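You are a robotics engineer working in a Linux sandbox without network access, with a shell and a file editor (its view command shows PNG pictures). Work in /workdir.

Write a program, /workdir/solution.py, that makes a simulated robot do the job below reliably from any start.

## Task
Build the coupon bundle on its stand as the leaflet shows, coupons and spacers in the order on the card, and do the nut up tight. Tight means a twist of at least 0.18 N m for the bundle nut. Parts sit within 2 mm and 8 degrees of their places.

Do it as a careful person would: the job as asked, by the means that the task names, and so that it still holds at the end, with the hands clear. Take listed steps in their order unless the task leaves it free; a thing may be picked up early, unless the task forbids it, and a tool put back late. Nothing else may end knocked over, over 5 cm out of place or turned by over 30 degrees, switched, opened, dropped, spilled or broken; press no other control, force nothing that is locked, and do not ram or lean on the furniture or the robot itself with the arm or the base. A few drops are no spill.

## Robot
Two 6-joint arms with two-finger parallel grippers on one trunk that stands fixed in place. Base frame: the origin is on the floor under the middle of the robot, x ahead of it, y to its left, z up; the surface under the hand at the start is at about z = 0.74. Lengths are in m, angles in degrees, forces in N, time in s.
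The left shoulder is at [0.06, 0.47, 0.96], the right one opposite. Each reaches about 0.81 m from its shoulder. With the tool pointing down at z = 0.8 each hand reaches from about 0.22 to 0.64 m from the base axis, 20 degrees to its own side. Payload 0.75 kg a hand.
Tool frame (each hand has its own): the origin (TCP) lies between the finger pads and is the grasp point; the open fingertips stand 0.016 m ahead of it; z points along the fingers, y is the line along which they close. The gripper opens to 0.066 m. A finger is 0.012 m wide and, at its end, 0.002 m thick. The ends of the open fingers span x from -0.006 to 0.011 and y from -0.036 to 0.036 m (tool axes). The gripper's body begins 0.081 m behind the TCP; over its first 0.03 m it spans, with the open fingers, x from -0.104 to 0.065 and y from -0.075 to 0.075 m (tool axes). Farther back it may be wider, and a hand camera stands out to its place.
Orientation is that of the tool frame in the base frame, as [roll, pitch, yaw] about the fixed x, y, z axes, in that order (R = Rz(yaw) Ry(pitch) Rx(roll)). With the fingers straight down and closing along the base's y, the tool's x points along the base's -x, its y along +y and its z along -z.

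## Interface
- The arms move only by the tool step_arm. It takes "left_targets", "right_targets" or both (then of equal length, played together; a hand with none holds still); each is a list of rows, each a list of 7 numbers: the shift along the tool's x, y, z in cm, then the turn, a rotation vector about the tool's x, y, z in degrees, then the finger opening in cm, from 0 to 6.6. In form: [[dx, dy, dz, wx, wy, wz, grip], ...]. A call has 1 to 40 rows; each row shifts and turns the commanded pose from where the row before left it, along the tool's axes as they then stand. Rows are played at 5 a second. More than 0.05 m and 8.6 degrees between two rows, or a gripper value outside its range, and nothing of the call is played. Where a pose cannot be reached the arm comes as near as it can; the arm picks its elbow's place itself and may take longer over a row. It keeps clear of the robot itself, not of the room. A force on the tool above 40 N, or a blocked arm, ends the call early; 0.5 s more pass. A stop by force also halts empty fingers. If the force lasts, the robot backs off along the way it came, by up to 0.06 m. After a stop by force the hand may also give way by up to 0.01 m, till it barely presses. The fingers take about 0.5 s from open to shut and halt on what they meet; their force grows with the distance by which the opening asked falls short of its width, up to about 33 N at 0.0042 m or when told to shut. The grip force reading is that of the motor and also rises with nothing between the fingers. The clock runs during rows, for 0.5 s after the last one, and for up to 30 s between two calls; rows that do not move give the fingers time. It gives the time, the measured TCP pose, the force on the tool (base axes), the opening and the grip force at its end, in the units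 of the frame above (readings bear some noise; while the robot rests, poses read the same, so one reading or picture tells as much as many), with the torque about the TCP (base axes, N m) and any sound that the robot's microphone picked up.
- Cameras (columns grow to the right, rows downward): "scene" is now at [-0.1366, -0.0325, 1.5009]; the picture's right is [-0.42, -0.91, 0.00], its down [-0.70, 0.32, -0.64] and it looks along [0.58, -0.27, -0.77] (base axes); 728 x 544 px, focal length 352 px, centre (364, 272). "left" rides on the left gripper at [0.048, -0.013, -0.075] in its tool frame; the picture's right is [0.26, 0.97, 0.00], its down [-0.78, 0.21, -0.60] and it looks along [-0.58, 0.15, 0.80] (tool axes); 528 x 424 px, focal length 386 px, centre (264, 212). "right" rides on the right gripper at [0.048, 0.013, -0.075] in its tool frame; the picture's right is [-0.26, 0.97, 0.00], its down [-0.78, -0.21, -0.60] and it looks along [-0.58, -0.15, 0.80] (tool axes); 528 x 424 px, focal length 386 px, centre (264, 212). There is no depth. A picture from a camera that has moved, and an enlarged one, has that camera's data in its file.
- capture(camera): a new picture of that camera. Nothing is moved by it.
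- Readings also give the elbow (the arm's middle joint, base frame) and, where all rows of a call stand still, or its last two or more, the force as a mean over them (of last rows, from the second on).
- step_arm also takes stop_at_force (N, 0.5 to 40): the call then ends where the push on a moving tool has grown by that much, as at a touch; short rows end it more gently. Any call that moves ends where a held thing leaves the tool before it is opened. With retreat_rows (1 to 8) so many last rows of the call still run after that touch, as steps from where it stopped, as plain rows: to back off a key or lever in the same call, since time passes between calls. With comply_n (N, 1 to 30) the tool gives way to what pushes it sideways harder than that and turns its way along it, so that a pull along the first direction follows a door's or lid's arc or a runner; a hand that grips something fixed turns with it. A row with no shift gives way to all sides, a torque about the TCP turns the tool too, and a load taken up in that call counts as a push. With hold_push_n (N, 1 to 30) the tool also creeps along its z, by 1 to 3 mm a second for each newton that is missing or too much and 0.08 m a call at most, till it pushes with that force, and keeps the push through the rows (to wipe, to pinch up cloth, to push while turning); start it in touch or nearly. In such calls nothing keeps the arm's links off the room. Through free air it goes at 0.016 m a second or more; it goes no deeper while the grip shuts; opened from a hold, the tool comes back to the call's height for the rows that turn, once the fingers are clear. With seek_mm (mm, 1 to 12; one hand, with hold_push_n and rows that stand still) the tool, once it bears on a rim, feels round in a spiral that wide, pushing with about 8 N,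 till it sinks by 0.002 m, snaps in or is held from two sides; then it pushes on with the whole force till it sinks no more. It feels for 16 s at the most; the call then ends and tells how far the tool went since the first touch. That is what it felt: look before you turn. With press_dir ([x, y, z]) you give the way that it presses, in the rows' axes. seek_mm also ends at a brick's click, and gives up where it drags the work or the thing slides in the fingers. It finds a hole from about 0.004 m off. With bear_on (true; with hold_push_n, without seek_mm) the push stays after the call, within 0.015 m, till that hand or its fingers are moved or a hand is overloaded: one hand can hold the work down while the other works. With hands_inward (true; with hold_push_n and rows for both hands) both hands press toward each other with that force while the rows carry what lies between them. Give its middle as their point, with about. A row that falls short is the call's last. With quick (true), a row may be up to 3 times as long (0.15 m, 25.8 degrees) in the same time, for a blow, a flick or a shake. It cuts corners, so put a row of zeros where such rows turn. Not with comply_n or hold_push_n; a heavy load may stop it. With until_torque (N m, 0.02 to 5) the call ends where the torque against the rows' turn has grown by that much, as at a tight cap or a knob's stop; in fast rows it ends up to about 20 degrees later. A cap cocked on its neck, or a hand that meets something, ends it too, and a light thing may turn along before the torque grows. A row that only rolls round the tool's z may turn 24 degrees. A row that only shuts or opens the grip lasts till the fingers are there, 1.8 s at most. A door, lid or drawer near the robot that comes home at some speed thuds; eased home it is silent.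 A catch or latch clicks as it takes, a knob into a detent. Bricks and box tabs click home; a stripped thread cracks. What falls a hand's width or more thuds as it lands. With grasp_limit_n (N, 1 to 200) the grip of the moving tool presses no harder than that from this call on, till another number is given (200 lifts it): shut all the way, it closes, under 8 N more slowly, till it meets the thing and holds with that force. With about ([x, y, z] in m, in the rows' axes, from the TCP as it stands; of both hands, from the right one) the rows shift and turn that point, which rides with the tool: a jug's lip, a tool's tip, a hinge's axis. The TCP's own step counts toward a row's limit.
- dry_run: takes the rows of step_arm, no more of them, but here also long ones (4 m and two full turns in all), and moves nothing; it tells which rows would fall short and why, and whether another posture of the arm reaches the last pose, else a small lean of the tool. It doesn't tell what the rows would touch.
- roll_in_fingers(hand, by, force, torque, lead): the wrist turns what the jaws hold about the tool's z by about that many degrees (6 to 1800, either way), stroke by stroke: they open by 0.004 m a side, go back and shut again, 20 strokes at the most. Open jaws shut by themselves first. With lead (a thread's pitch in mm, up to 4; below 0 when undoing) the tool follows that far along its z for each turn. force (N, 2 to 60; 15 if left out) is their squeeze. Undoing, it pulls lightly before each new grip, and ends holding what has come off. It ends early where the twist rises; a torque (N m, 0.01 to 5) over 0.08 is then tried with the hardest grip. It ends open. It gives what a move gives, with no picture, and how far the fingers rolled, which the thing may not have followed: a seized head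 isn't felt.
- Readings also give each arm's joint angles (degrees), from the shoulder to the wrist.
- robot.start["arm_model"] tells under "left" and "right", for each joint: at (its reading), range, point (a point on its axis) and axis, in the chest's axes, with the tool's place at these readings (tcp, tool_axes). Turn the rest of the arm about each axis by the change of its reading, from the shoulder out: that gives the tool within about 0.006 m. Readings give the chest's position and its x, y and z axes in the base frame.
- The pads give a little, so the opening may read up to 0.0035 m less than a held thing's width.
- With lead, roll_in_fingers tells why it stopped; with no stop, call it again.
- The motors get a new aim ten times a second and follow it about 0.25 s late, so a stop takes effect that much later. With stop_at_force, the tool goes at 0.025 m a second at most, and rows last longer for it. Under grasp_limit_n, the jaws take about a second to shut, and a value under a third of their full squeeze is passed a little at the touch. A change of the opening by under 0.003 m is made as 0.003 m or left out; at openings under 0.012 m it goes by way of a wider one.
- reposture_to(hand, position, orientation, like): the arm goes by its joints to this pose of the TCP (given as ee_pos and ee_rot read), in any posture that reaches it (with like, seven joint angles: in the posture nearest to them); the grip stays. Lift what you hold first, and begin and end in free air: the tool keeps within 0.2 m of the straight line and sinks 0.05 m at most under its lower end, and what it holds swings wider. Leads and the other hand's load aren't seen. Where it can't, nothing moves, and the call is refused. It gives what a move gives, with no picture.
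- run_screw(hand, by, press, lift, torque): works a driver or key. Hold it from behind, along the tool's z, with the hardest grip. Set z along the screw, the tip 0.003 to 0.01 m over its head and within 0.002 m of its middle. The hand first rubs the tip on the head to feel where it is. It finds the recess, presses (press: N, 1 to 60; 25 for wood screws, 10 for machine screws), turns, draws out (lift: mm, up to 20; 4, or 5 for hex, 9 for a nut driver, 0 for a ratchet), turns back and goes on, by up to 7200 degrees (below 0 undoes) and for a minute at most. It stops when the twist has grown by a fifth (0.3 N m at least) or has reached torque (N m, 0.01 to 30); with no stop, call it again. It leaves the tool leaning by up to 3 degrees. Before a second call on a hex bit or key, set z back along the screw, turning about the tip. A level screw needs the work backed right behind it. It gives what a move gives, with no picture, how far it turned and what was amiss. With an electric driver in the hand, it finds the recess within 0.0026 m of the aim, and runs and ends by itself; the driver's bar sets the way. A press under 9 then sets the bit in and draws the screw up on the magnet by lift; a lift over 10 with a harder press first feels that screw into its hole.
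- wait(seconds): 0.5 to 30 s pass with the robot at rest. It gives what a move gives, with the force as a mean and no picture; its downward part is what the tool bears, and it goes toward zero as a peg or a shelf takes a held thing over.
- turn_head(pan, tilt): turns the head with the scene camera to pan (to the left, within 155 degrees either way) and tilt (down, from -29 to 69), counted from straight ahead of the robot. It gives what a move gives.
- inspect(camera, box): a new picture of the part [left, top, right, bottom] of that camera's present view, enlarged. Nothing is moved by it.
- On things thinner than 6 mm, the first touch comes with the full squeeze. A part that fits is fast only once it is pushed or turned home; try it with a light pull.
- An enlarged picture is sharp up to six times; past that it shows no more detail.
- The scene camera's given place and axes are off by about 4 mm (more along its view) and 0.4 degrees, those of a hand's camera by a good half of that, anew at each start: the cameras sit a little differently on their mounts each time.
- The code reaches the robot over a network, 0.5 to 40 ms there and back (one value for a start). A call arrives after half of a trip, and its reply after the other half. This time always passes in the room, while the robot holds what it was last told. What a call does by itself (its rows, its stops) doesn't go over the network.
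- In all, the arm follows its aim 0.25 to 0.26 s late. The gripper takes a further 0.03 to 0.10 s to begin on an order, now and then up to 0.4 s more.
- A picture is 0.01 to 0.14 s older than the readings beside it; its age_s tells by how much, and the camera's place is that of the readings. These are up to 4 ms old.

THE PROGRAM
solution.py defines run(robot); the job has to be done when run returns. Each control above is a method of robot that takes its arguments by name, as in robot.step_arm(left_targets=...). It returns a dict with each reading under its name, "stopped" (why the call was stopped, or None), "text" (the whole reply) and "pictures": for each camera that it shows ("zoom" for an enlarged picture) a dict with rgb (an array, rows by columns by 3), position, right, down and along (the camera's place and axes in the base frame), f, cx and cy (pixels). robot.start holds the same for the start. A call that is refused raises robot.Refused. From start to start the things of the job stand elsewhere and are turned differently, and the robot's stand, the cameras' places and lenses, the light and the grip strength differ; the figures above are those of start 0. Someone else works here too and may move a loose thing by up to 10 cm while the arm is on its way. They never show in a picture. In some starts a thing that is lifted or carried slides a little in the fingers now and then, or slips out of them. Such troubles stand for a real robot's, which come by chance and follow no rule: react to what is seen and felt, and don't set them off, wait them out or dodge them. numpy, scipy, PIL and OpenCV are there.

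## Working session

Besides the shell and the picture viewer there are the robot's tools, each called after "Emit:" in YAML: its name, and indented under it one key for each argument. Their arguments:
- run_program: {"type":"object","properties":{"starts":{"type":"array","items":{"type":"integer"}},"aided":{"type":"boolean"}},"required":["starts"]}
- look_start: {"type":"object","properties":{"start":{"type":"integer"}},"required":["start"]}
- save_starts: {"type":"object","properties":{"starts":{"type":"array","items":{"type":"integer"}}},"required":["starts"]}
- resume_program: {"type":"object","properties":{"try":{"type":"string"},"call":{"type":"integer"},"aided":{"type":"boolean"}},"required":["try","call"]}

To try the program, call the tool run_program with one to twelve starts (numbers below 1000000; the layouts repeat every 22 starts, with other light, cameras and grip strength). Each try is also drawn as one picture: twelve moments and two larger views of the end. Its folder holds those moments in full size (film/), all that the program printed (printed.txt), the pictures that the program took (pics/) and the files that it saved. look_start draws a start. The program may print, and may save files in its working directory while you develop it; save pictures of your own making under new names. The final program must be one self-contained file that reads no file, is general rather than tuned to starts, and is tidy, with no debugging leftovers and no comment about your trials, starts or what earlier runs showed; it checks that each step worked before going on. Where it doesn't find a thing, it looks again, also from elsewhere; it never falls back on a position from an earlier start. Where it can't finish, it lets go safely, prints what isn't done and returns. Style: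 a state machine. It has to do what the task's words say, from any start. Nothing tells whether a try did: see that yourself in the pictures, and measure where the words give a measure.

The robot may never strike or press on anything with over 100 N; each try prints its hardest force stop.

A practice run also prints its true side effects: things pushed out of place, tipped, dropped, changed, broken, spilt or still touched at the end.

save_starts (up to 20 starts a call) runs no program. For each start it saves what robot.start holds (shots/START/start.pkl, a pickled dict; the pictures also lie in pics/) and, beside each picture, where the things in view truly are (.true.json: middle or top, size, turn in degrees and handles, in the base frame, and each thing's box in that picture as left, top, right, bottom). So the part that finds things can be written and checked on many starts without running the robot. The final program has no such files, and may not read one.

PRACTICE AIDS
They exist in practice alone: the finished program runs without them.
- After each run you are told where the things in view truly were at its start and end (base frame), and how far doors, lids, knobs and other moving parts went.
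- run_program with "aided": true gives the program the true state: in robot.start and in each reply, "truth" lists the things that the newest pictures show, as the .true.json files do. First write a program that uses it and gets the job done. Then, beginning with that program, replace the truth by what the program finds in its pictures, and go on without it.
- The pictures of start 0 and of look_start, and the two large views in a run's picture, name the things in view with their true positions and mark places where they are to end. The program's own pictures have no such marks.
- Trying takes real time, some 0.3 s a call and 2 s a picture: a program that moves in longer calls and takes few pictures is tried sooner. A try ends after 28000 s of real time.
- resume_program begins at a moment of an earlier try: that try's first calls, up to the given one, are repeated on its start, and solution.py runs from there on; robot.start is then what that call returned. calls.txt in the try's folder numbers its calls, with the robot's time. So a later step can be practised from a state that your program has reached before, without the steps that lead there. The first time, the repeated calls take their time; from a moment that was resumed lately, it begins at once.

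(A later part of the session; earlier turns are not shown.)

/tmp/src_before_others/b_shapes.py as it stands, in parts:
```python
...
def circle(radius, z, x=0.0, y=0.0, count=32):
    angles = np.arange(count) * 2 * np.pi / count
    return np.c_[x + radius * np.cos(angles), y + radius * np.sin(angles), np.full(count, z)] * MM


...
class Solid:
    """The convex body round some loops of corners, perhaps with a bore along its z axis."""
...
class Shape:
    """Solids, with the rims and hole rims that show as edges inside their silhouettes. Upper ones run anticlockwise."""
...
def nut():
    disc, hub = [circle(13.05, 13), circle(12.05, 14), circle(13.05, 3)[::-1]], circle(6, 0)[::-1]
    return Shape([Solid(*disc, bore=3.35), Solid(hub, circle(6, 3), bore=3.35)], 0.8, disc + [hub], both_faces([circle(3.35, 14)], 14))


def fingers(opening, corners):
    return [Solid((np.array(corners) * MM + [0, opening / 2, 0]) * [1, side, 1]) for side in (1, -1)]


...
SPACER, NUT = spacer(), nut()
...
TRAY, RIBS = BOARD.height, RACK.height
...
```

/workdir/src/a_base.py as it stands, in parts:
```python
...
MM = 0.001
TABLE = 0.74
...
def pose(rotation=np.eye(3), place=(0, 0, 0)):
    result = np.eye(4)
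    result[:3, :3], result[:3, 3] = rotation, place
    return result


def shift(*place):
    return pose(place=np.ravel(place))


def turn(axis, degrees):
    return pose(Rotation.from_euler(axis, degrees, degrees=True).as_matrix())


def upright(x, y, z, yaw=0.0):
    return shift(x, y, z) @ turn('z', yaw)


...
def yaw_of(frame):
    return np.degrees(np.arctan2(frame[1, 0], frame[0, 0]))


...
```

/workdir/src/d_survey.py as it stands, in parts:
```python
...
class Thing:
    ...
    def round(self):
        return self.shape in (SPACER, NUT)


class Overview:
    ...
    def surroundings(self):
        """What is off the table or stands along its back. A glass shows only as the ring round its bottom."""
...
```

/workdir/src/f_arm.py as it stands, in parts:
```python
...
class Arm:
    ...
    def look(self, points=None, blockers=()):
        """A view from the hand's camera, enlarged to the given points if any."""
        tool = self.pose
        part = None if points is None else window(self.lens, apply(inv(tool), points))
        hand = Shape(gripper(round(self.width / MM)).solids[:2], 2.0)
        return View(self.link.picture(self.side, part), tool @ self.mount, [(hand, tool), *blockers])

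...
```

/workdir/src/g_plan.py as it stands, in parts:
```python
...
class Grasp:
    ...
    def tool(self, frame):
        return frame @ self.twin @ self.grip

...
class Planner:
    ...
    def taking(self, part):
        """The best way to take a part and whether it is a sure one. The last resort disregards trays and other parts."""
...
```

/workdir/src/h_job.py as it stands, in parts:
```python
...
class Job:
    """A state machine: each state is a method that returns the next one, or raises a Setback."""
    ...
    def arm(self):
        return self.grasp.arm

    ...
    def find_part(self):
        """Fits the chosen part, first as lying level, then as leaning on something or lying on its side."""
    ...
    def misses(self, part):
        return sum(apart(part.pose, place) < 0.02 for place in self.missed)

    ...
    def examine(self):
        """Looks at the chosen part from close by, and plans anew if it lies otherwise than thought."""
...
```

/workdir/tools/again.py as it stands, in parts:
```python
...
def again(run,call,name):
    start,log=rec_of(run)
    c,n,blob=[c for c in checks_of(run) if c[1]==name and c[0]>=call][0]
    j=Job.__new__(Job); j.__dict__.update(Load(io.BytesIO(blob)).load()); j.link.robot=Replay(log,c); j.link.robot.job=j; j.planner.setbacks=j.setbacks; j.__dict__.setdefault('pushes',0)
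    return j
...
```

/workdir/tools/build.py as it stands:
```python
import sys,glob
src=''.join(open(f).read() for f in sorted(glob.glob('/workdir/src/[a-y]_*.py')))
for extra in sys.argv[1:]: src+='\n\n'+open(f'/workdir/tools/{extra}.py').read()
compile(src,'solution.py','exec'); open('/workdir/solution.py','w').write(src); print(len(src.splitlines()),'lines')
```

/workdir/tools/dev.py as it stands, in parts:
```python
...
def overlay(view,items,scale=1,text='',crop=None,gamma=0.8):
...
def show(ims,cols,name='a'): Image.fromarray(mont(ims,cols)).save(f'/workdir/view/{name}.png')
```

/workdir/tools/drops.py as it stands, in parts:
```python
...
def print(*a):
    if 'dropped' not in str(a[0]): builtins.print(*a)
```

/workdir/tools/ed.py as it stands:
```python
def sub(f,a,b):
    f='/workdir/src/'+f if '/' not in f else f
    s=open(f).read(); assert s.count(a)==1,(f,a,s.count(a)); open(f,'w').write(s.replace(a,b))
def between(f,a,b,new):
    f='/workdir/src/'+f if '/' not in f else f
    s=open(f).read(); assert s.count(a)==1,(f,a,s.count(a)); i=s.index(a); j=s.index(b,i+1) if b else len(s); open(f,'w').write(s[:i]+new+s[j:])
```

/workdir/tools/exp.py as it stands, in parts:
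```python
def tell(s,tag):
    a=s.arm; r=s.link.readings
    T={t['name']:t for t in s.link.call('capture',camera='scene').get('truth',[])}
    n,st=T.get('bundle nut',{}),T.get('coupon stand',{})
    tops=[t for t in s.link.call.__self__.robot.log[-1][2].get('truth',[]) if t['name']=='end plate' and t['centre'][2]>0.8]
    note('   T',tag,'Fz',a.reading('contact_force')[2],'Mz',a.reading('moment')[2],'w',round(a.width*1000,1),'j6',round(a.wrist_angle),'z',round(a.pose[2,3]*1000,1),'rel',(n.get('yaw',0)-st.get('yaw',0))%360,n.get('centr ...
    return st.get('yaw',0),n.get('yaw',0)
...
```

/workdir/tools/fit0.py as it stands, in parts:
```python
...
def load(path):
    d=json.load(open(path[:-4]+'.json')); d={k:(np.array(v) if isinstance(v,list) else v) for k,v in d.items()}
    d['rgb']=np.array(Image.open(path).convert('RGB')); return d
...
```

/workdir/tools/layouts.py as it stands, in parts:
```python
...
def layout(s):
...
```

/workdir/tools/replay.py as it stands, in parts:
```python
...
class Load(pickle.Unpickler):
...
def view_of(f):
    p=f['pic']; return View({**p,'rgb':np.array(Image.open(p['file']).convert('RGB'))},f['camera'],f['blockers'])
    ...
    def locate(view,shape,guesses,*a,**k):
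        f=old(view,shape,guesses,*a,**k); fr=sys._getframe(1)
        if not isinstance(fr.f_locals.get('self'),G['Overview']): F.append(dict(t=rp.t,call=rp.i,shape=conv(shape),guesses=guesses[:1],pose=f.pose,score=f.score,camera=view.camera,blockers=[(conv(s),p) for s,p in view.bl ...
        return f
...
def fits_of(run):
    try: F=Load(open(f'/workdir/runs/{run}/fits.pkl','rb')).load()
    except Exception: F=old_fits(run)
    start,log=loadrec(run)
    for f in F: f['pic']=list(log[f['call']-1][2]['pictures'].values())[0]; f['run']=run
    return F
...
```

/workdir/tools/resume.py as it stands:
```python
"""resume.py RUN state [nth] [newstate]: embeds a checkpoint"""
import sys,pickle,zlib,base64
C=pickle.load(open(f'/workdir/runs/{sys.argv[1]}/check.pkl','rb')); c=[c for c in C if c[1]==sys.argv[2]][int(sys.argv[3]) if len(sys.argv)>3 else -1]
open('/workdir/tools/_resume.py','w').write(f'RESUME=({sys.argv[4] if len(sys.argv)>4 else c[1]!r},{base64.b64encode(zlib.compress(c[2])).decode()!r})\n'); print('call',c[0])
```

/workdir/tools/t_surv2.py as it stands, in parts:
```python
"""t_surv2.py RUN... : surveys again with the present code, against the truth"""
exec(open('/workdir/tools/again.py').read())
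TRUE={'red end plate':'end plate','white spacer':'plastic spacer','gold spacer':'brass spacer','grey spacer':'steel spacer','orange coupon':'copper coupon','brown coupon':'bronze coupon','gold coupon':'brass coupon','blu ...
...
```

```bash
cd /workdir; cut -c1-170 runs/035_start87/notes.txt | grep -v settle | awk 'NR<75 || /SETBACK|check_nut|tighten|find_on_stud/'; tail -25 runs/035_start87/notes.txt | cut -c1-170
```

```text
 776.8 #0 survey 
 782.5 #12     1 parts [] stand [0.271, -0.028] -91 bias [-3.34 -1.55]
 782.5 #12 choose 
 782.5 #12 examine nut left [0.453, 0.179, 0.746] lean 0 cost 0.7 
 801.2 #14    fit find_part<examine NUT 0.53 242 [-2.5 -1.2  0.2  1.   0.2 -2.8]
 801.2 #14    fit find_part<examine NUT 0.47 177 [-0.5 -2.3  0.6 -1.3  2.4  5.6]
 801.2 #14 pick 
 809.0 #18    fingers left 18.1 24.5
 810.3 #19 align 
 816.6 #22    fit find_held<align NUT 0.5 201 [-2.3  0.1  0.2 -0.3  0.2 -0.4]
 816.6 #23    fit find_stand<align bundle 0.6 409 [-0.2  0.5  1.6  0.2 -0.4 -0.5]
 816.6 #23 thread 
 824.1 #27    height [ -0.5  -1.8 114.2  -0.3   0.1  -0.2]
 824.1 #27 align 
 827.0 #30    fit find_held<align NUT 0.49 198 [ 0.   0.  -0.   0.  -0.  -0.7]
 827.0 #31    fit find_stand<align bundle 0.61 419 [ 0.9  0.3  0.   0.2 -0.5  0. ]
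 827.0 #31 thread 
 833.5 #34    height [ -0.   -0.1 111.1   0.2   0.   -0. ]
 833.5 #34 start_nut 
 834.9 #35 run_down 
 838.1 #39    fit grip_nut<run_down NUT 0.31 242 [ 1.  -2.5 -0.2  0.2  0.8  0.1]
 838.1 #39 SETBACK the nut is not between the fingers
 838.1 #39 recover 
 841.8 #42 survey 
 846.8 #53     0 parts [] stand [0.27, -0.028] -91 bias [-4.38 -1.56]
 846.8 #53 choose 
 846.8 #53 check_nut 
 862.7 #55    fit find_stand<find_on_stud bundle 0.55 1222 [ 1.   0.5 -1.4  0.2  0.2  0.6]
 862.7 #55    fit find_on_stud<check_nut NUT 0.66 239 [-1.5 -0.2 -0.3 -1.3 -0.4 -2.9]
 871.5 #57 run_down 
 874.6 #60    fit grip_nut<run_down NUT 0.52 245 [-0.7 -0.3  1.5 -0.3  0.2 -0. ]
 879.8 #65    fingers left 0 24.5
 888.6 #67    roll 300 True j6 149.9 F [-0.3, 0.3, 13.3] Mz 0.08 w 0.0235
 889.7 #68 run_down 
 896.9 #73    fit grip_nut<run_down NUT 0.52 245 [-0.3 -0.5 -0.4 -0.5 -0.2 -0.6]
 900.2 #76    fingers left 0 25.0
 907.2 #78    roll 300 True j6 151.0 F [-1.0, 1.7, 6.9] Mz 0.07 w 0.025
 908.3 #79 run_down 
 912.8 #82    fit grip_nut<run_down NUT 0.51 245 [-0.1  0.6 -0.4 -0.4 -0.2 -0.2]
 914.3 #83    fingers left 0 24.0
 923.2 #85    roll 300 True j6 149.9 F [1.8, -1.6, 9.1] Mz 0.08 w 0.0231
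 924.4 #86 run_down 
 929.8 #90    fit grip_nut<run_down NUT 0.51 245 [ 0.3  0.8 -0.4  0.1 -0.  -0.2]
 931.3 #91    fingers left 0 24.8
 940.2 #93    roll 300 True j6 150.6 F [-0.6, 0.4, 4.7] Mz 0.08 w 0.0248
 941.3 #94 run_down 
 945.8 #97    fit grip_nut<run_down NUT 0.52 245 [-0.4  0.6 -0.4 -0.7  0.3 -0.3]
 948.3 #99    fingers left 0 24.1
 957.1 #101    roll 300 True j6 150.1 F [-0.2, 0.7, 10.8] Mz 0.09 w 0.0231
 958.2 #102 run_down 
 963.6 #106    fit grip_nut<run_down NUT 0.53 245 [ 0.1  0.1 -0.3  0.1  0.3 -0.3]
 968.8 #111    fingers left 0 24.8
 976.8 #113    roll 300 True j6 150.7 F [0.8, 0.4, 13.2] Mz 0.11 w 0.0248
 978.0 #114 run_down 
 983.4 #118    fit grip_nut<run_down NUT 0.53 245 [-0.1  0.7 -0.4 -0.3 -0.2  0.4]
 984.9 #119    fingers left 0 24.7
 991.9 #121    roll 300 True j6 150.1 F [-0.3, -1.6, 4.0] Mz 0.03 w 0.0233
 993.0 #122 run_down 
 997.5 #125    fit grip_nut<run_down NUT 0.56 240 [-0.4  1.1 -0.5 -0.2  0.2 -0.7]
 999.8 #127    fingers left 0 24.5
1006.7 #129    roll 300 True j6 149.5 F [0.4, -1.0, 6.1] Mz 0.07 w 0.024
1007.8 #130 run_down 
1012.4 #133    fit grip_nut<run_down NUT 0.52 244 [-0.1  0.8 -0.6 -0.3 -0.   0.4]
1013.9 #134    fingers left 0 25.0
1023.1 #136    roll 300 True j6 149.8 F [1.4, -0.9, 9.6] Mz 0.1 w 0.0248
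1024.2 #137 run_down 
1029.6 #141    fit grip_nut<run_down NUT 0.57 244 [ 0.2  0.7 -0.5 -0.2 -0.2 -0.1]
1032.0 #143    fingers left 0 23.1
1038.9 #145    roll 300 True j6 150.4 F [-0.4, -0.6, 5.7] Mz 0.06 w 0.0231
1040.0 #146 run_down 
1044.6 #149    fit grip_nut<run_down NUT 0.52 244 [-0.2  1.  -0.8 -0.   0.1 -0.1]
1047.0 #151    fingers left 0 24.1
1054.3 #153    roll 300 True j6 151.5 F [-0.5, 0.6, 7.2] Mz 0.08 w 0.0236
1055.4 #154 run_down 
1086.6 #171 SETBACK the nut does not come down
1098.0 #184 check_nut 
1116.9 #186    fit find_stand<find_on_stud bundle 0.48 1183 [-0.8  1.6  0.9  0.3 -0.2 -0.3]
1116.9 #186    fit find_on_stud<check_nut NUT 0.71 216 [-0.3 -0.  -1.8  0.1  0.5 -2. ]
1341.1 #305 SETBACK the nut does not come down
1287.0 #277    fingers left 0 25.0
1294.6 #279    roll 300 True j6 150.5 F [-1.9, 1.3, 11.7] Mz 0.1 w 0.025
1295.8 #280 run_down 
1296.7 #281    settle left True 0 [ 1.1 -0.3 -1.5]
1300.0 #283    fit grip_nut<run_down NUT 0.51 244 [ 0.2  0.7 -1.3 -0.5  0.2  0.4]
1301.3 #284    settle left True 1 [-0.7  0.1  0.5]
1302.5 #285    fingers left 0 23.6
1309.3 #287    roll 300 True j6 149.9 F [-0.2, -0.4, 7.2] Mz 0.11 w 0.0233
1310.5 #288 run_down 
1311.4 #289    settle left True 0 [-0.3 -0.3 -0.4]
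1314.7 #291    fit grip_nut<run_down NUT 0.47 244 [-0.3  0.3 -1.2 -0.8  0.  -0.4]
1316.0 #292    settle left True 1 [-0.2 -0.5 -0.4]
1317.2 #293    fingers left 0 24.3
1324.0 #295    roll 300 True j6 152.2 F [-1.0, 2.2, 10.3] Mz 0.07 w 0.0236
1325.2 #296 run_down 
1327.2 #298    settle left True 1 [ 0.4 -0.5 -1.3]
1330.5 #300    fit grip_nut<run_down NUT 0.5 244 [ 0.4  0.2 -0.9 -0.9 -0.2 -0.4]
1331.8 #301    settle left True 1 [ 0.1 -1.   0.2]
1333.1 #302    fingers left 0 25.0
1340.0 #304    roll 300 True j6 151.4 F [-1.8, 3.3, 8.3] Mz 0.05 w 0.0233
1341.1 #305 run_down 
1341.1 #305 SETBACK the nut does not come down
1341.1 #305 recover 
1344.0 #307 survey 
1352.4 #318     0 parts [] stand [0.272, -0.03] -91 bias [-3.96 -2.94]
```

```bash
cd /workdir; ls runs/035_start87/pics | wc -l;  ls runs/035_start87/pics | grep png | head -40 | tr '\n' ' '; python3 tools/replay.py 035_start87 800 876; grep -v "^left_\|^right_" runs/035_start87/calls.txt | tail -3 | cut -c1-200; python3 - <<'E'
import pickle
s,log=pickle.load(open('/workdir/runs/035_start87/rec.pkl','rb'))
import collections
C=collections.Counter(l[:90] for n,k,r in log if isinstance(r,dict) for l in r['text'].split('\n') if not l.startswith(('left_','right_','time','chest','head')))
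print(C.most_common(12))
E
```

```text
140
526_scene.png 527_zoom.png 528_zoom.png 529_zoom.png 530_zoom.png 531_zoom.png 532_zoom.png 533_zoom.png 534_zoom.png 536_zoom.png 544_zoom.png 545_zoom.png 553_zoom.png 554_zoom.png 562_zoom.png 568_scene.png 569_zoom.png 570_zoom.png 571_zoom.png 572_zoom.png 573_zoom.png 574_zoom.png 575_zoom.png 576_zoom.png 578_zoom.png 583_zoom.png 597_zoom.png 606_zoom.png 614_zoom.png 622_zoom.png 631_zoom.png 643_zoom.png 651_zoom.png 659_zoom.png 667_zoom.png 676_zoom.png 684_zoom.png 693_zoom.png 703_scene.png 704_zoom.png 789 1352.7 s inspect
790 1352.7 s inspect
791 1352.7 s inspect
[("left joints allow a turn about the tool's z of: [320.0, -20.0]", 114), ("left joints allow a turn about the tool's z of: [20.0, -320.0]", 96), ("left joints allow a turn about the tool's z of: [240.0, -100.0]", 13), ("left joints allow a turn about the tool's z of: [170.0, -170.0]", 7), ("left joints allow a turn about the tool's z of: [180.0, -170.0]", 6), ('2.47 times; it has an f, cx and cy of its own', 5), ("left joints allow a turn about the tool's z of: [150.0, -190.0]", 4), ('taken', 4), ('5.55 times; it has an f, cx and cy of its own', 4), ('2.54 times; it has an f, cx and cy of its own', 3), ('2.51 times; it has an f, cx and cy of its own', 3), ('2.48 times; it has an f, cx and cy of its own', 3)]
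```

View /workdir/view/a.png

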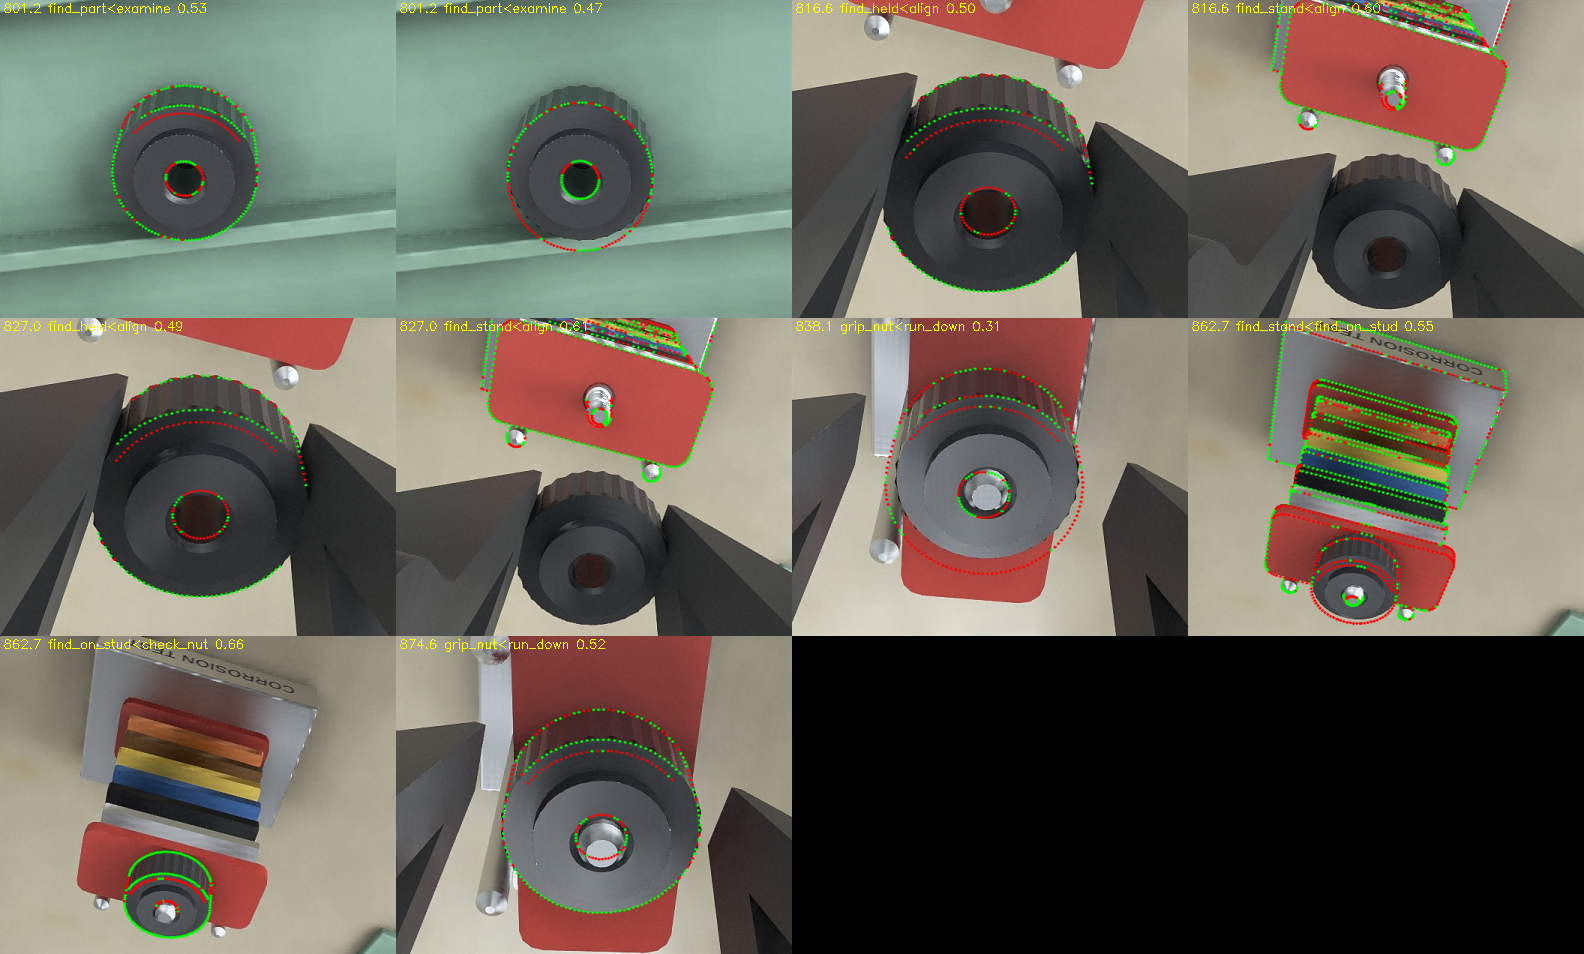

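```bash
cd /workdir; cat > /tmp/v.py <<'E'
exec(open('/workdir/tools/replay.py').read().split("if __name__=='__main__' and sys.argv[0].endswith('replay")[0])
F=[f for f in fits_of('035_start87') if f['shape'] is NUT and f['t']<900 and 'on_stud' not in f['by']]; F=[F[0],F[2],F[3],F[5],F[6]]
V=[view_of(f) for f in F]
def model(r,h,c,low=0,top=True):
    disc=[circle(13.05,13),circle(12.05,14),circle(13.05,h+low)[::-1]]+([circle(13.05-low,h)[::-1]] if low else [])
    hub=circle(r,0)[::-1]
    return Shape([Solid(*disc,bore=3.35),Solid(hub,circle(r,h),bore=3.35)],0.8,disc+[hub],[circle(3.35,14),circle(c,0)[::-1],circle(3.35,c-3.35)[::-1]])
def test(*a):
    m=model(*a); fits=[locate(v,m,[f['pose']@shift(0,0,.014)@turn('x',180)],.004,(5,5,4,2,2,2)) for v,f in zip(V,F)]
    return np.mean([f.score for f in fits]),m,fits
R=[]
for r in (8,8.5,9):
  for h in (2,3,4):
    s,m,fits=test(r,h,4.1); R.append((s,r,h,m,fits)); print(r,h,round(s,3),[round(f.score,2) for f in fits],flush=True)
s,r,h,m,fits=max(R,key=lambda e:e[0])
for c in (3.8,4.0,4.35): print('c',c,test(r,h,c)[0])
for low in (.5,1): print('low',low,test(r,h,4.1,low)[0])
show([overlay(v,[(m,f.pose)],1,f'{f.score:.2f}') for v,f in zip(V,fits)],3)
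E
python3 /tmp/v.py
```

```text
8 2 0.409 [np.float64(0.43), np.float64(0.41), np.float64(0.39), np.float64(0.41), np.float64(0.42)]
8 3 0.464 [np.float64(0.5), np.float64(0.45), np.float64(0.44), np.float64(0.46), np.float64(0.47)]
8 4 0.392 [np.float64(0.41), np.float64(0.39), np.float64(0.38), np.float64(0.38), np.float64(0.4)]
8.5 2 0.424 [np.float64(0.42), np.float64(0.41), np.float64(0.42), np.float64(0.44), np.float64(0.42)]
8.5 3 0.464 [np.float64(0.49), np.float64(0.45), np.float64(0.44), np.float64(0.46), np.float64(0.47)]
8.5 4 0.416 [np.float64(0.48), np.float64(0.39), np.float64(0.39), np.float64(0.4), np.float64(0.42)]
9 2 0.475 [np.float64(0.54), np.float64(0.45), np.float64(0.45), np.float64(0.49), np.float64(0.45)]
9 3 0.665 [np.float64(0.72), np.float64(0.67), np.float64(0.66), np.float64(0.62), np.float64(0.65)]
9 4 0.486 [np.float64(0.56), np.float64(0.48), np.float64(0.46), np.float64(0.46), np.float64(0.46)]
c 3.8 0.6110325324455521
c 4.0 0.6007916199684111
c 4.35 0.5813593424577457
low 0.5 0.53400034046949
low 1 0.5165731231578221
```

View /workdir/view/a.png

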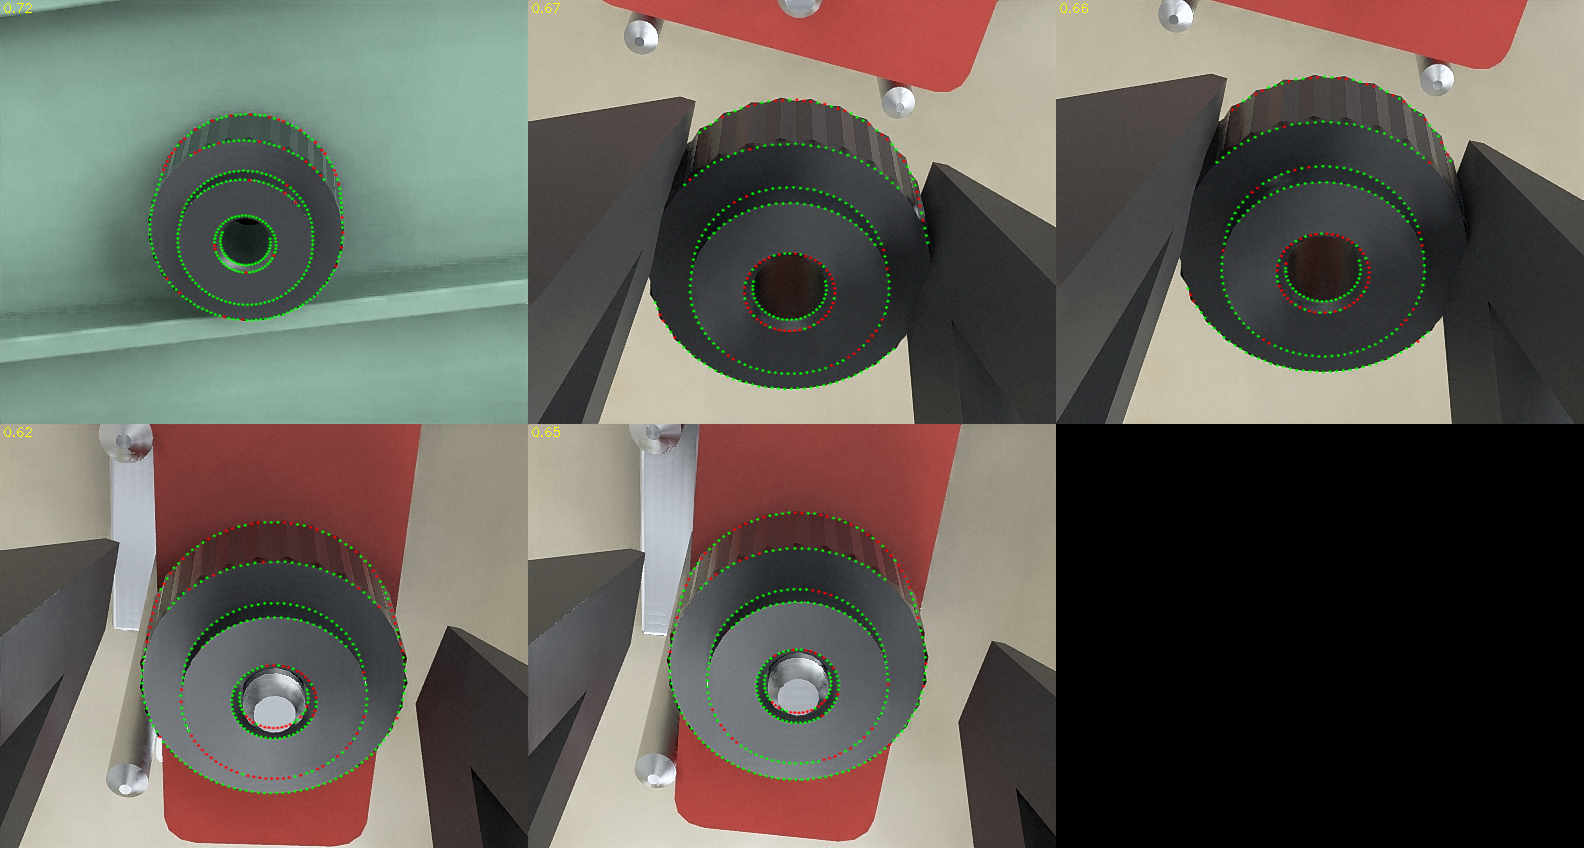

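```bash
cd /workdir; python3 - <<'E'
exec(open('tools/ed.py').read())
between('b_shapes.py','def nut():','def fingers(','''def nut():
    """A knurled disc with a hub under it."""
    disc, hub = [circle(13.05, 13), circle(12.05, 14), circle(13.05, 3)[::-1]], circle(9, 0)[::-1]
    holes = [circle(3.35, 14), circle(4.1, 0)[::-1], circle(3.35, 0.75)[::-1]]
    return Shape([Solid(*disc, bore=3.35), Solid(hub, circle(9, 3), bore=3.35)], 0.8, disc + [hub], holes)


''')
between('h_job.py','    def find_part(self):','        if fit.score < 0.45 or apply','''    def find_part(self):
        """Fits the chosen part, first as lying level, then as lying upside down, leaning on something or on its side."""
        part, shape, radius = self.part, self.part.shape, (16 + 6 * self.misses(self.part)) * MM
        view = self.arm.look(surroundings(shape, part.pose, radius + MM), [(self.layout.bundle, self.layout.stand)])
        level = [upright(*part.pose[:2, 3], TABLE + height, yaw_of(part.pose)) for height in (0, TRAY if part.round else RIBS)]
        fit = locate(view, shape, [part.pose] if part.examined else level, radius, (10, 10, 3, 1.5, 1.5, 5), 4)
        if shape is NUT and not part.examined:
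            heads = [frame @ shift(0, 0, shape.height) @ turn('x', 180) for frame in level]
            fit = max(fit, locate(view, shape, heads, radius, (10, 10, 3, 1.5, 1.5, 5), 4), key=lambda entry: entry.score)
        if fit.score < 0.62 and not part.examined:
            tilts, middle = ((20, 40, 60, 90), TABLE + shape.radius) if part.round else ((10, 22), TABLE + RIBS)
            tilts += (140, 160) * (shape is NUT)
            tilted = [upright(*part.pose[:2, 3], middle, yaw_of(part.pose) + way) @ turn('x', tilt) @ turn('z', -way) @ shift(0, 0, -shape.height / 2)
                      for tilt in tilts for way in range(0, 360, 20 if part.round else 45)]
            other = locate(view, shape, tilted, radius, (10, 10, 4, 12, 12, 8), 8)
            fit = other if other.score > fit.score + 0.08 and other.support > fit.support else fit
''')
E
for d in runs/03[2-5]_*; do echo -n "$d:$(ls $d/pics 2>/dev/null | wc -l) "; done; echo; cat > /tmp/v.py <<'E'
exec(open('/workdir/tools/again.py').read())
for run in sorted(glob.glob('/workdir/runs/032_*')):
    run=os.path.basename(run)
    try: F=[f for f in fits_of(run) if f['shape'] is NUT and f['by'].startswith('find_part')]
    except Exception as e: print(run,repr(e)); continue
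    for f in F[:2]:
        v=view_of(f); level=[upright(*f['pose'][:2,3],TABLE+h) for h in (0,TRAY)]
        print(run,round(f['score'],2),*[round(locate(v,NUT,g,.016,(10,10,3,1.5,1.5,5),4).score,2) for g in (level,[l@shift(0,0,.014)@turn('x',180) for l in level])])
j=again('035_start87',12,'examine'); j.examine(); p=j.part; print(p.pose); tell(j,p)
g,_=j.planner.taking(p); print(g.goal, g.tool(p.pose))
E
python3 /tmp/v.py
```

```text
runs/032_start220:294 runs/032_start221:254 runs/032_start222:252 runs/032_start223:250 runs/032_start224:404 runs/032_start225:586 runs/032_start226:226 runs/032_start227:220 runs/032_start228:350 runs/032_start229:328 runs/032_start230:286 runs/032_start231:232 runs/033_start225:30 runs/034_start109:80 runs/035_start87:140 
032_start220 0.75 0.75 0.34
032_start221 0.72 0.73 0.37
032_start222 0.8 0.79 0.39
032_start222 0.77 0.77 0.37
032_start223 0.63 0.63 0.34
032_start223 0.6 0.6 0.29
032_start224 0.69 0.69 0.39
032_start224 0.7 0.7 0.34
032_start226 0.68 0.69 0.33
032_start227 0.69 0.7 0.34
032_start228 0.02 0.02 0.02
032_start228 0.03 0.03 0.03
032_start229 0.73 0.73 0.36
032_start229 0.43 0.73 0.36
032_start230 0.73 0.72 0.42
032_start231 0.69 0.69 0.33
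[[-0.98   0.2    0.002  0.451]
 [ 0.2    0.98   0.012  0.178]
 [-0.     0.012 -1.     0.762]
 [ 0.     0.     0.     1.   ]]
nut [0.451 0.178 0.762] tilt 179 left True lean 135 tool tilt 45 cost 12.6 goal [0.31  0.24  0.753] 82 tool 53 0.7 s
[[-0.736 -0.094 -0.671  0.31 ]
 [ 0.677 -0.102 -0.729  0.24 ]
 [ 0.    -0.99   0.139  0.753]
 [ 0.     0.     0.     1.   ]] [[ 0.691 -0.2    0.694  0.44 ]
 [-0.15  -0.98  -0.133  0.18 ]
 [ 0.707 -0.012 -0.707  0.761]
 [ 0.     0.     0.     1.   ]]
```

```bash
cd /workdir; python3 tools/resume.py 030_start87 survey 5;  cat >> tools/_resume.py <<'E'
STOP=99
_rd=Job.run_down
def run_down(s): return None if s.attempts>=1 else _rd(s)
Job.run_down=run_down
E
python3 tools/build.py record _resume stop1
```

```text
call 473
2040 lines
```

Emit:
resume_program:
  try: "030_start87"
  call: 473

```text
start 87: the program ran to its end; ended at 933 s after 76 calls; force stops 0; side effects: cb nut is still touched; picture: runs/036_start87/film.png
truly, at the start (base frame, m): coupon stand middle [0.48, 0.004, 0.798], turned 96.0 degrees; end plate middle [0.474, 0.099, 0.756], turned -10.0 degrees; plastic spacer middle [0.336, -0.08, 0.744], turned -95.0 degrees; copper coupon middle [0.402, 0.155, 0.756], turned -9.0 degrees; brass spacer middle [0.374, -0.041, 0.744], turned -171.0 degrees; bronze coupon middle [0.495, 0.229, 0.756], turned -7.0 degrees; brass spacer middle [0.324, -0.176, 0.744], turned -48.0 degrees; brass coupon middle [0.409, 0.198, 0.756], turned -10.0 degrees; plastic spacer middle [0.585, -0.242, 0.75], turned -113.0 degrees; blued steel coupon middle [0.481, 0.142, 0.756], turned -8.0 degrees; steel spacer middle [0.476, -0.331, 0.744], turned 162.0 degrees; cast iron coupon middle [0.395, 0.112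, 0.756], turned -11.0 degrees; steel spacer middle [0.323, 0.006, 0.744], turned 4.0 degrees; aluminium coupon middle [0.488, 0.186, 0.756], turned -9.0 degrees; plastic spacer middle [0.583, -0.071, 0.744], turned -146.0 degrees; end plate middle [0.416, 0.242, 0.756], turned -8.0 degrees
truly, at the end (base frame, m): coupon stand middle [0.274, -0.027, 0.798], turned -90.0 degrees; end plate middle [0.274, -0.027, 0.76], turned 90.0 degrees; copper coupon middle [0.274, -0.027, 0.771], turned 90.0 degrees; bronze coupon middle [0.274, -0.027, 0.782], turned 89.0 degrees; brass coupon middle [0.274, -0.027, 0.793], turned 90.0 degrees; blued steel coupon middle [0.274, -0.027, 0.804], turned 90.0 degrees; cast iron coupon middle [0.274, -0.027, 0.815], turned 89.0 degrees; aluminium coupon middle [0.274, -0.027, 0.826], turned 90.0 degrees; end plate middle [0.274, -0.027, 0.838], turned 89.0 degrees; bundle nut middle [0.274, -0.027, 0.853], turned -150.0 degrees; ribbed board middle [0.376, 0.192, 0.747], turned -130.0 degrees; spacer board middle [0.54, -0.22, 0.743], turned -100.0 degrees
stack 15 cpu 42 wall 865
```

```bash
cd /workdir; cut -c1-170 runs/036_start87/notes.txt | head -60; python3 tools/rec.py 036_start87 795 870 | cut -c1-170; python3 tools/replay.py 036_start87 780 935
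```

```text
 776.8 #0 survey 
 782.6 #12     1 parts [] stand [0.271, -0.028] -91 bias [-3.35 -1.55]
 782.6 #12 choose 
 782.6 #12 examine nut left [0.453, 0.179, 0.746] lean 0 cost 0.7 
 803.4 #14    fit find_part<examine NUT 0.54 246 [-2.5 -1.3  0.3  0.9  0.4  5. ]
 803.4 #14    fit find_part<examine NUT 0.71 369 [-2.3 -1.6  1.8  0.5 -0.1  3.1]
 803.4 #14 choose 
 803.4 #14 examine nut left [0.451, 0.178, 0.762] lean 45 cost 12.4 relay
 811.7 #16    fit find_part<examine NUT 0.7 366 [-0.8  1.7 -0.3 -0.4  0.4 -0. ]
 811.7 #16 pick 
 816.6 #17    settle left True 0 [-0.9  0.6 -2.4]
 817.9 #18    settle left True 0 [ 0.7 -0.1  0.2]
 817.9 #18    settle left True 0 [ 0.7 -0.1  0.2]
 823.7 #19    fingers left 18.1 27.5
 825.0 #20 relay 
 825.0 #21    fit find_held<relay NUT 0.67 328 [-0.5 -2.1 -0.6  0.3 -0.1  0.5]
 833.2 #24    settle left False 1 [-0.6 -0.6  8. ]
 835.8 #26 choose 
 835.8 #26 examine nut left [0.31, 0.24, 0.753] lean 0 cost 0.7 
 840.4 #28    fit find_part<examine NUT 0.24 241 [ -7.  -13.2  -1.6   1.4   0.3  -0.4]
 840.4 #28    fit find_part<examine NUT 0.24 367 [ -4.3 -14.2   0.1   0.9   0.2   1.7]
 840.4 #28    fit find_part<examine NUT 0.79 151 [ -9.5 -11.1   6.4   3.6   3.6  -0.7]
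 840.4 #28 choose 
 840.4 #28 examine nut left [0.305, 0.234, 0.759] lean 90 cost 7.4 relay
 849.4 #30    fit find_part<examine NUT 0.78 310 [ 0.4  0.1  0.  -0.1  0.2 -0. ]
 849.4 #30 pick 
 851.9 #31    settle left True 0 [-1.1  0.7 -2.2]
 853.2 #32    settle left True 0 [-0.4  0.2 -1. ]
 853.2 #32    settle left True 0 [-0.4  0.2 -1. ]
 859.0 #33    fingers left 18.1 27.5
 860.8 #34 relay 
 860.8 #35    fit find_held<relay NUT 0.79 263 [-0.8 -0.3  1.6  0.2 -0.  -1.5]
 866.3 #37    settle left True 0 [-2.3  0.9  0.6]
 869.6 #39 choose 
 869.6 #39 examine nut left [0.31, 0.28, 0.746] lean 0 cost 0.7 
 874.4 #41    fit find_part<examine NUT 0.74 247 [ 2.9  4.2  1.7  1.   0.1 -1. ]
 874.4 #41    fit find_part<examine NUT 0.37 369 [ 2.9  3.9 -2.4  0.7 -0.1 -1.1]
 874.4 #41 choose 
 874.4 #41 examine nut left [0.313, 0.284, 0.742] lean 0 cost 0.7 
 877.2 #43    fit find_part<examine NUT 0.74 246 [ 0.3 -0.1 -0.3  0.5  0.1 -4. ]
 877.2 #43 pick 
 879.7 #44    settle left True 0 [ 0.6 -0.8 -0.2]
 881.0 #45    settle left True 0 [0.1 0.1 0.4]
 881.0 #45    settle left True 0 [0.1 0.1 0.4]
 882.6 #46    fingers left 18.1 23.6
 884.0 #47 align 
 889.5 #49    fit find_held<align NUT 0.78 202 [-0.6 -0.1 -0.  -0.2  0.1 -2.1]
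 889.5 #50    fit find_stand<align bundle 0.61 398 [-0.5  0.2  1.4  0.2 -0.4 -0.4]
 889.5 #50 thread 
 894.8 #52    settle left True 0 [-0.1 -0.1  0.6]
 896.5 #53    height [  0.9  -0.9 114.5  -0.3  -0.2   0.1]
 896.5 #53 align 
 899.4 #56    fit find_held<align NUT 0.8 199 [-0.   0.   0.  -0.1 -0.  -1.3]
 899.4 #57    fit find_stand<align bundle 0.58 480 [ 0.9  0.4 -0.4  0.2 -0.3  0.5]
 899.4 #57 thread 
 905.4 #59    settle left True 0 [ 0.5 -0.6  1.1]
 907.3 #60    height [  0.4  -1.  115.   -0.   -0.1  -0.1]
 907.3 #60 align 
 910.2 #63    fit find_held<align NUT 0.79 199 [-0.   0.  -0.  -0.1 -0.  -0.4]
 910.2 #64    fit find_stand<align bundle 0.61 416 [ 0.5  0.6  0.3  0.2 -0.5 -0.6]
13 803.4 step_arm l 17 [0.443, 0.1861, 0.8124] [178.2, 0.9, 148.8] F [0.3, -0.3, 0.7] M [0.02, 0.02, 0.02] 0.0656 0.1  
15 811.7 step_arm l 26 [0.4085, 0.1725, 0.8062] [178.9, -44.8, -9.1] F [1.0, -2.1, -1.8] M [0.03, 0.01, 0.01] 0.0656 0.0  
17 816.6 step_arm l 15 [0.45, 0.1638, 0.7722] [175.9, -45.3, 76.9] F [-2.7, 3.4, 1.5] M [0.03, -0.02, -0.04] 0.0398 0.1  
18 817.9 step_arm l 4 [0.4515, 0.163, 0.7588] [175.4, -45.0, 77.0] F [-1.1, 2.0, 1.4] M [-0.01, 0.04, 0.0] 0.0398 0.0  
19 823.7 step_arm l 2 [0.452, 0.162, 0.7588] [175.4, -45.3, 77.3] F [-1.9, 3.4, 1.8] M [-0.02, -0.03, -0.03] 0.0275 20.5  
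20 825.0 step_arm l 4 [0.4504, 0.1625, 0.7797] [176.0, -45.3, 76.9] F [1.3, -2.0, -4.0] M [-0.03, -0.02, -0.02] 0.0275 20.0  
22 830.3 step_arm l 21 [0.3118, 0.2418, 0.7761] [-176.4, 50.8, 50.2] F [1.5, -1.2, -1.6] M [0.01, 0.01, -0.04] 0.0248 20.4  
23 832.2 step_arm l 7 [0.3094, 0.2406, 0.7646] [-177.1, 52.0, 49.5] F [-3.6, 5.3, 18.0] M [-0.16, -0.01, -0.02] 0.0231 20.6  
24 833.2 step_arm l 2 [0.3094, 0.2406, 0.7644] [-176.9, 52.3, 49.8] F [-3.7, 7.0, 23.8] M [-0.22, -0.14, -0.01] 0.0231 20.5  
25 834.1 step_arm l 2 [0.3091, 0.2401, 0.7568] [-176.3, 51.3, 50.3] F [-0.3, -0.2, 9.8] M [-0.16, -0.05, -0.03] 0.0401 0.1  
26 835.8 step_arm l 6 [0.3098, 0.24, 0.7913] [-176.3, 50.9, 49.8] F [1.7, -0.5, -1.3] M [-0.03, -0.06, 0.01] 0.0401 0.0  
27 840.4 step_arm l 19 [0.3033, 0.2453, 0.8276] [178.6, 1.4, 137.5] F [1.8, -1.5, -0.7] M [0.01, 0.01, -0.06] 0.066 0.0  
29 849.4 step_arm l 16 [0.3115, 0.2342, 0.82] [179.6, -1.7, 47.4] F [-1.6, 2.9, 0.7] M [-0.05, 0.01, 0.04] 0.066 0.1  
31 851.9 step_arm l 6 [0.3009, 0.2232, 0.7834] [178.9, -1.0, 47.4] F [0.6, -0.3, 1.1] M [0.0, 0.01, -0.02] 0.0399 0.1  
32 853.2 step_arm l 4 [0.3014, 0.2225, 0.7686] [178.7, -1.0, 46.7] F [-0.2, 0.9, 0.2] M [0.01, 0.01, 0.04] 0.0399 0.1  
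33 859.0 step_arm l 2 [0.3019, 0.2224, 0.7686] [178.7, -1.0, 46.8] F [-0.6, 1.2, 3.1] M [0.02, -0.01, 0.18] 0.0275 20.1  
34 860.8 step_arm l 4 [0.3027, 0.2219, 0.7841] [178.7, -1.0, 46.4] F [-0.5, -0.1, -1.5] M [-0.03, -0.03, 0.0] 0.0235 20.4  
36 864.4 step_arm l 12 [0.311, 0.2873, 0.7725] [-178.8, 51.0, 52.9] F [1.1, 0.4, 1.3] M [0.01, -0.02, -0.02] 0.0235 21.1  
37 866.3 step_arm l 7 [0.308, 0.2868, 0.7545] [-178.6, 51.2, 52.6] F [-2.1, 3.7, 7.0] M [0.03, 0.04, -0.02] 0.0235 21.4  
38 867.9 step_arm l 2 [0.3077, 0.2867, 0.755] [-178.6, 51.3, 52.5] F [-0.7, -0.1, 0.3] M [0.03, -0.02, 0.05] 0.0405 0.1  
39 869.6 step_arm l 6 [0.309, 0.2868, 0.7919] [-178.9, 51.0, 52.1] F [0.8, -1.0, -1.7] M [-0.01, -0.06, 0.04] 0.0405 0.1  
```

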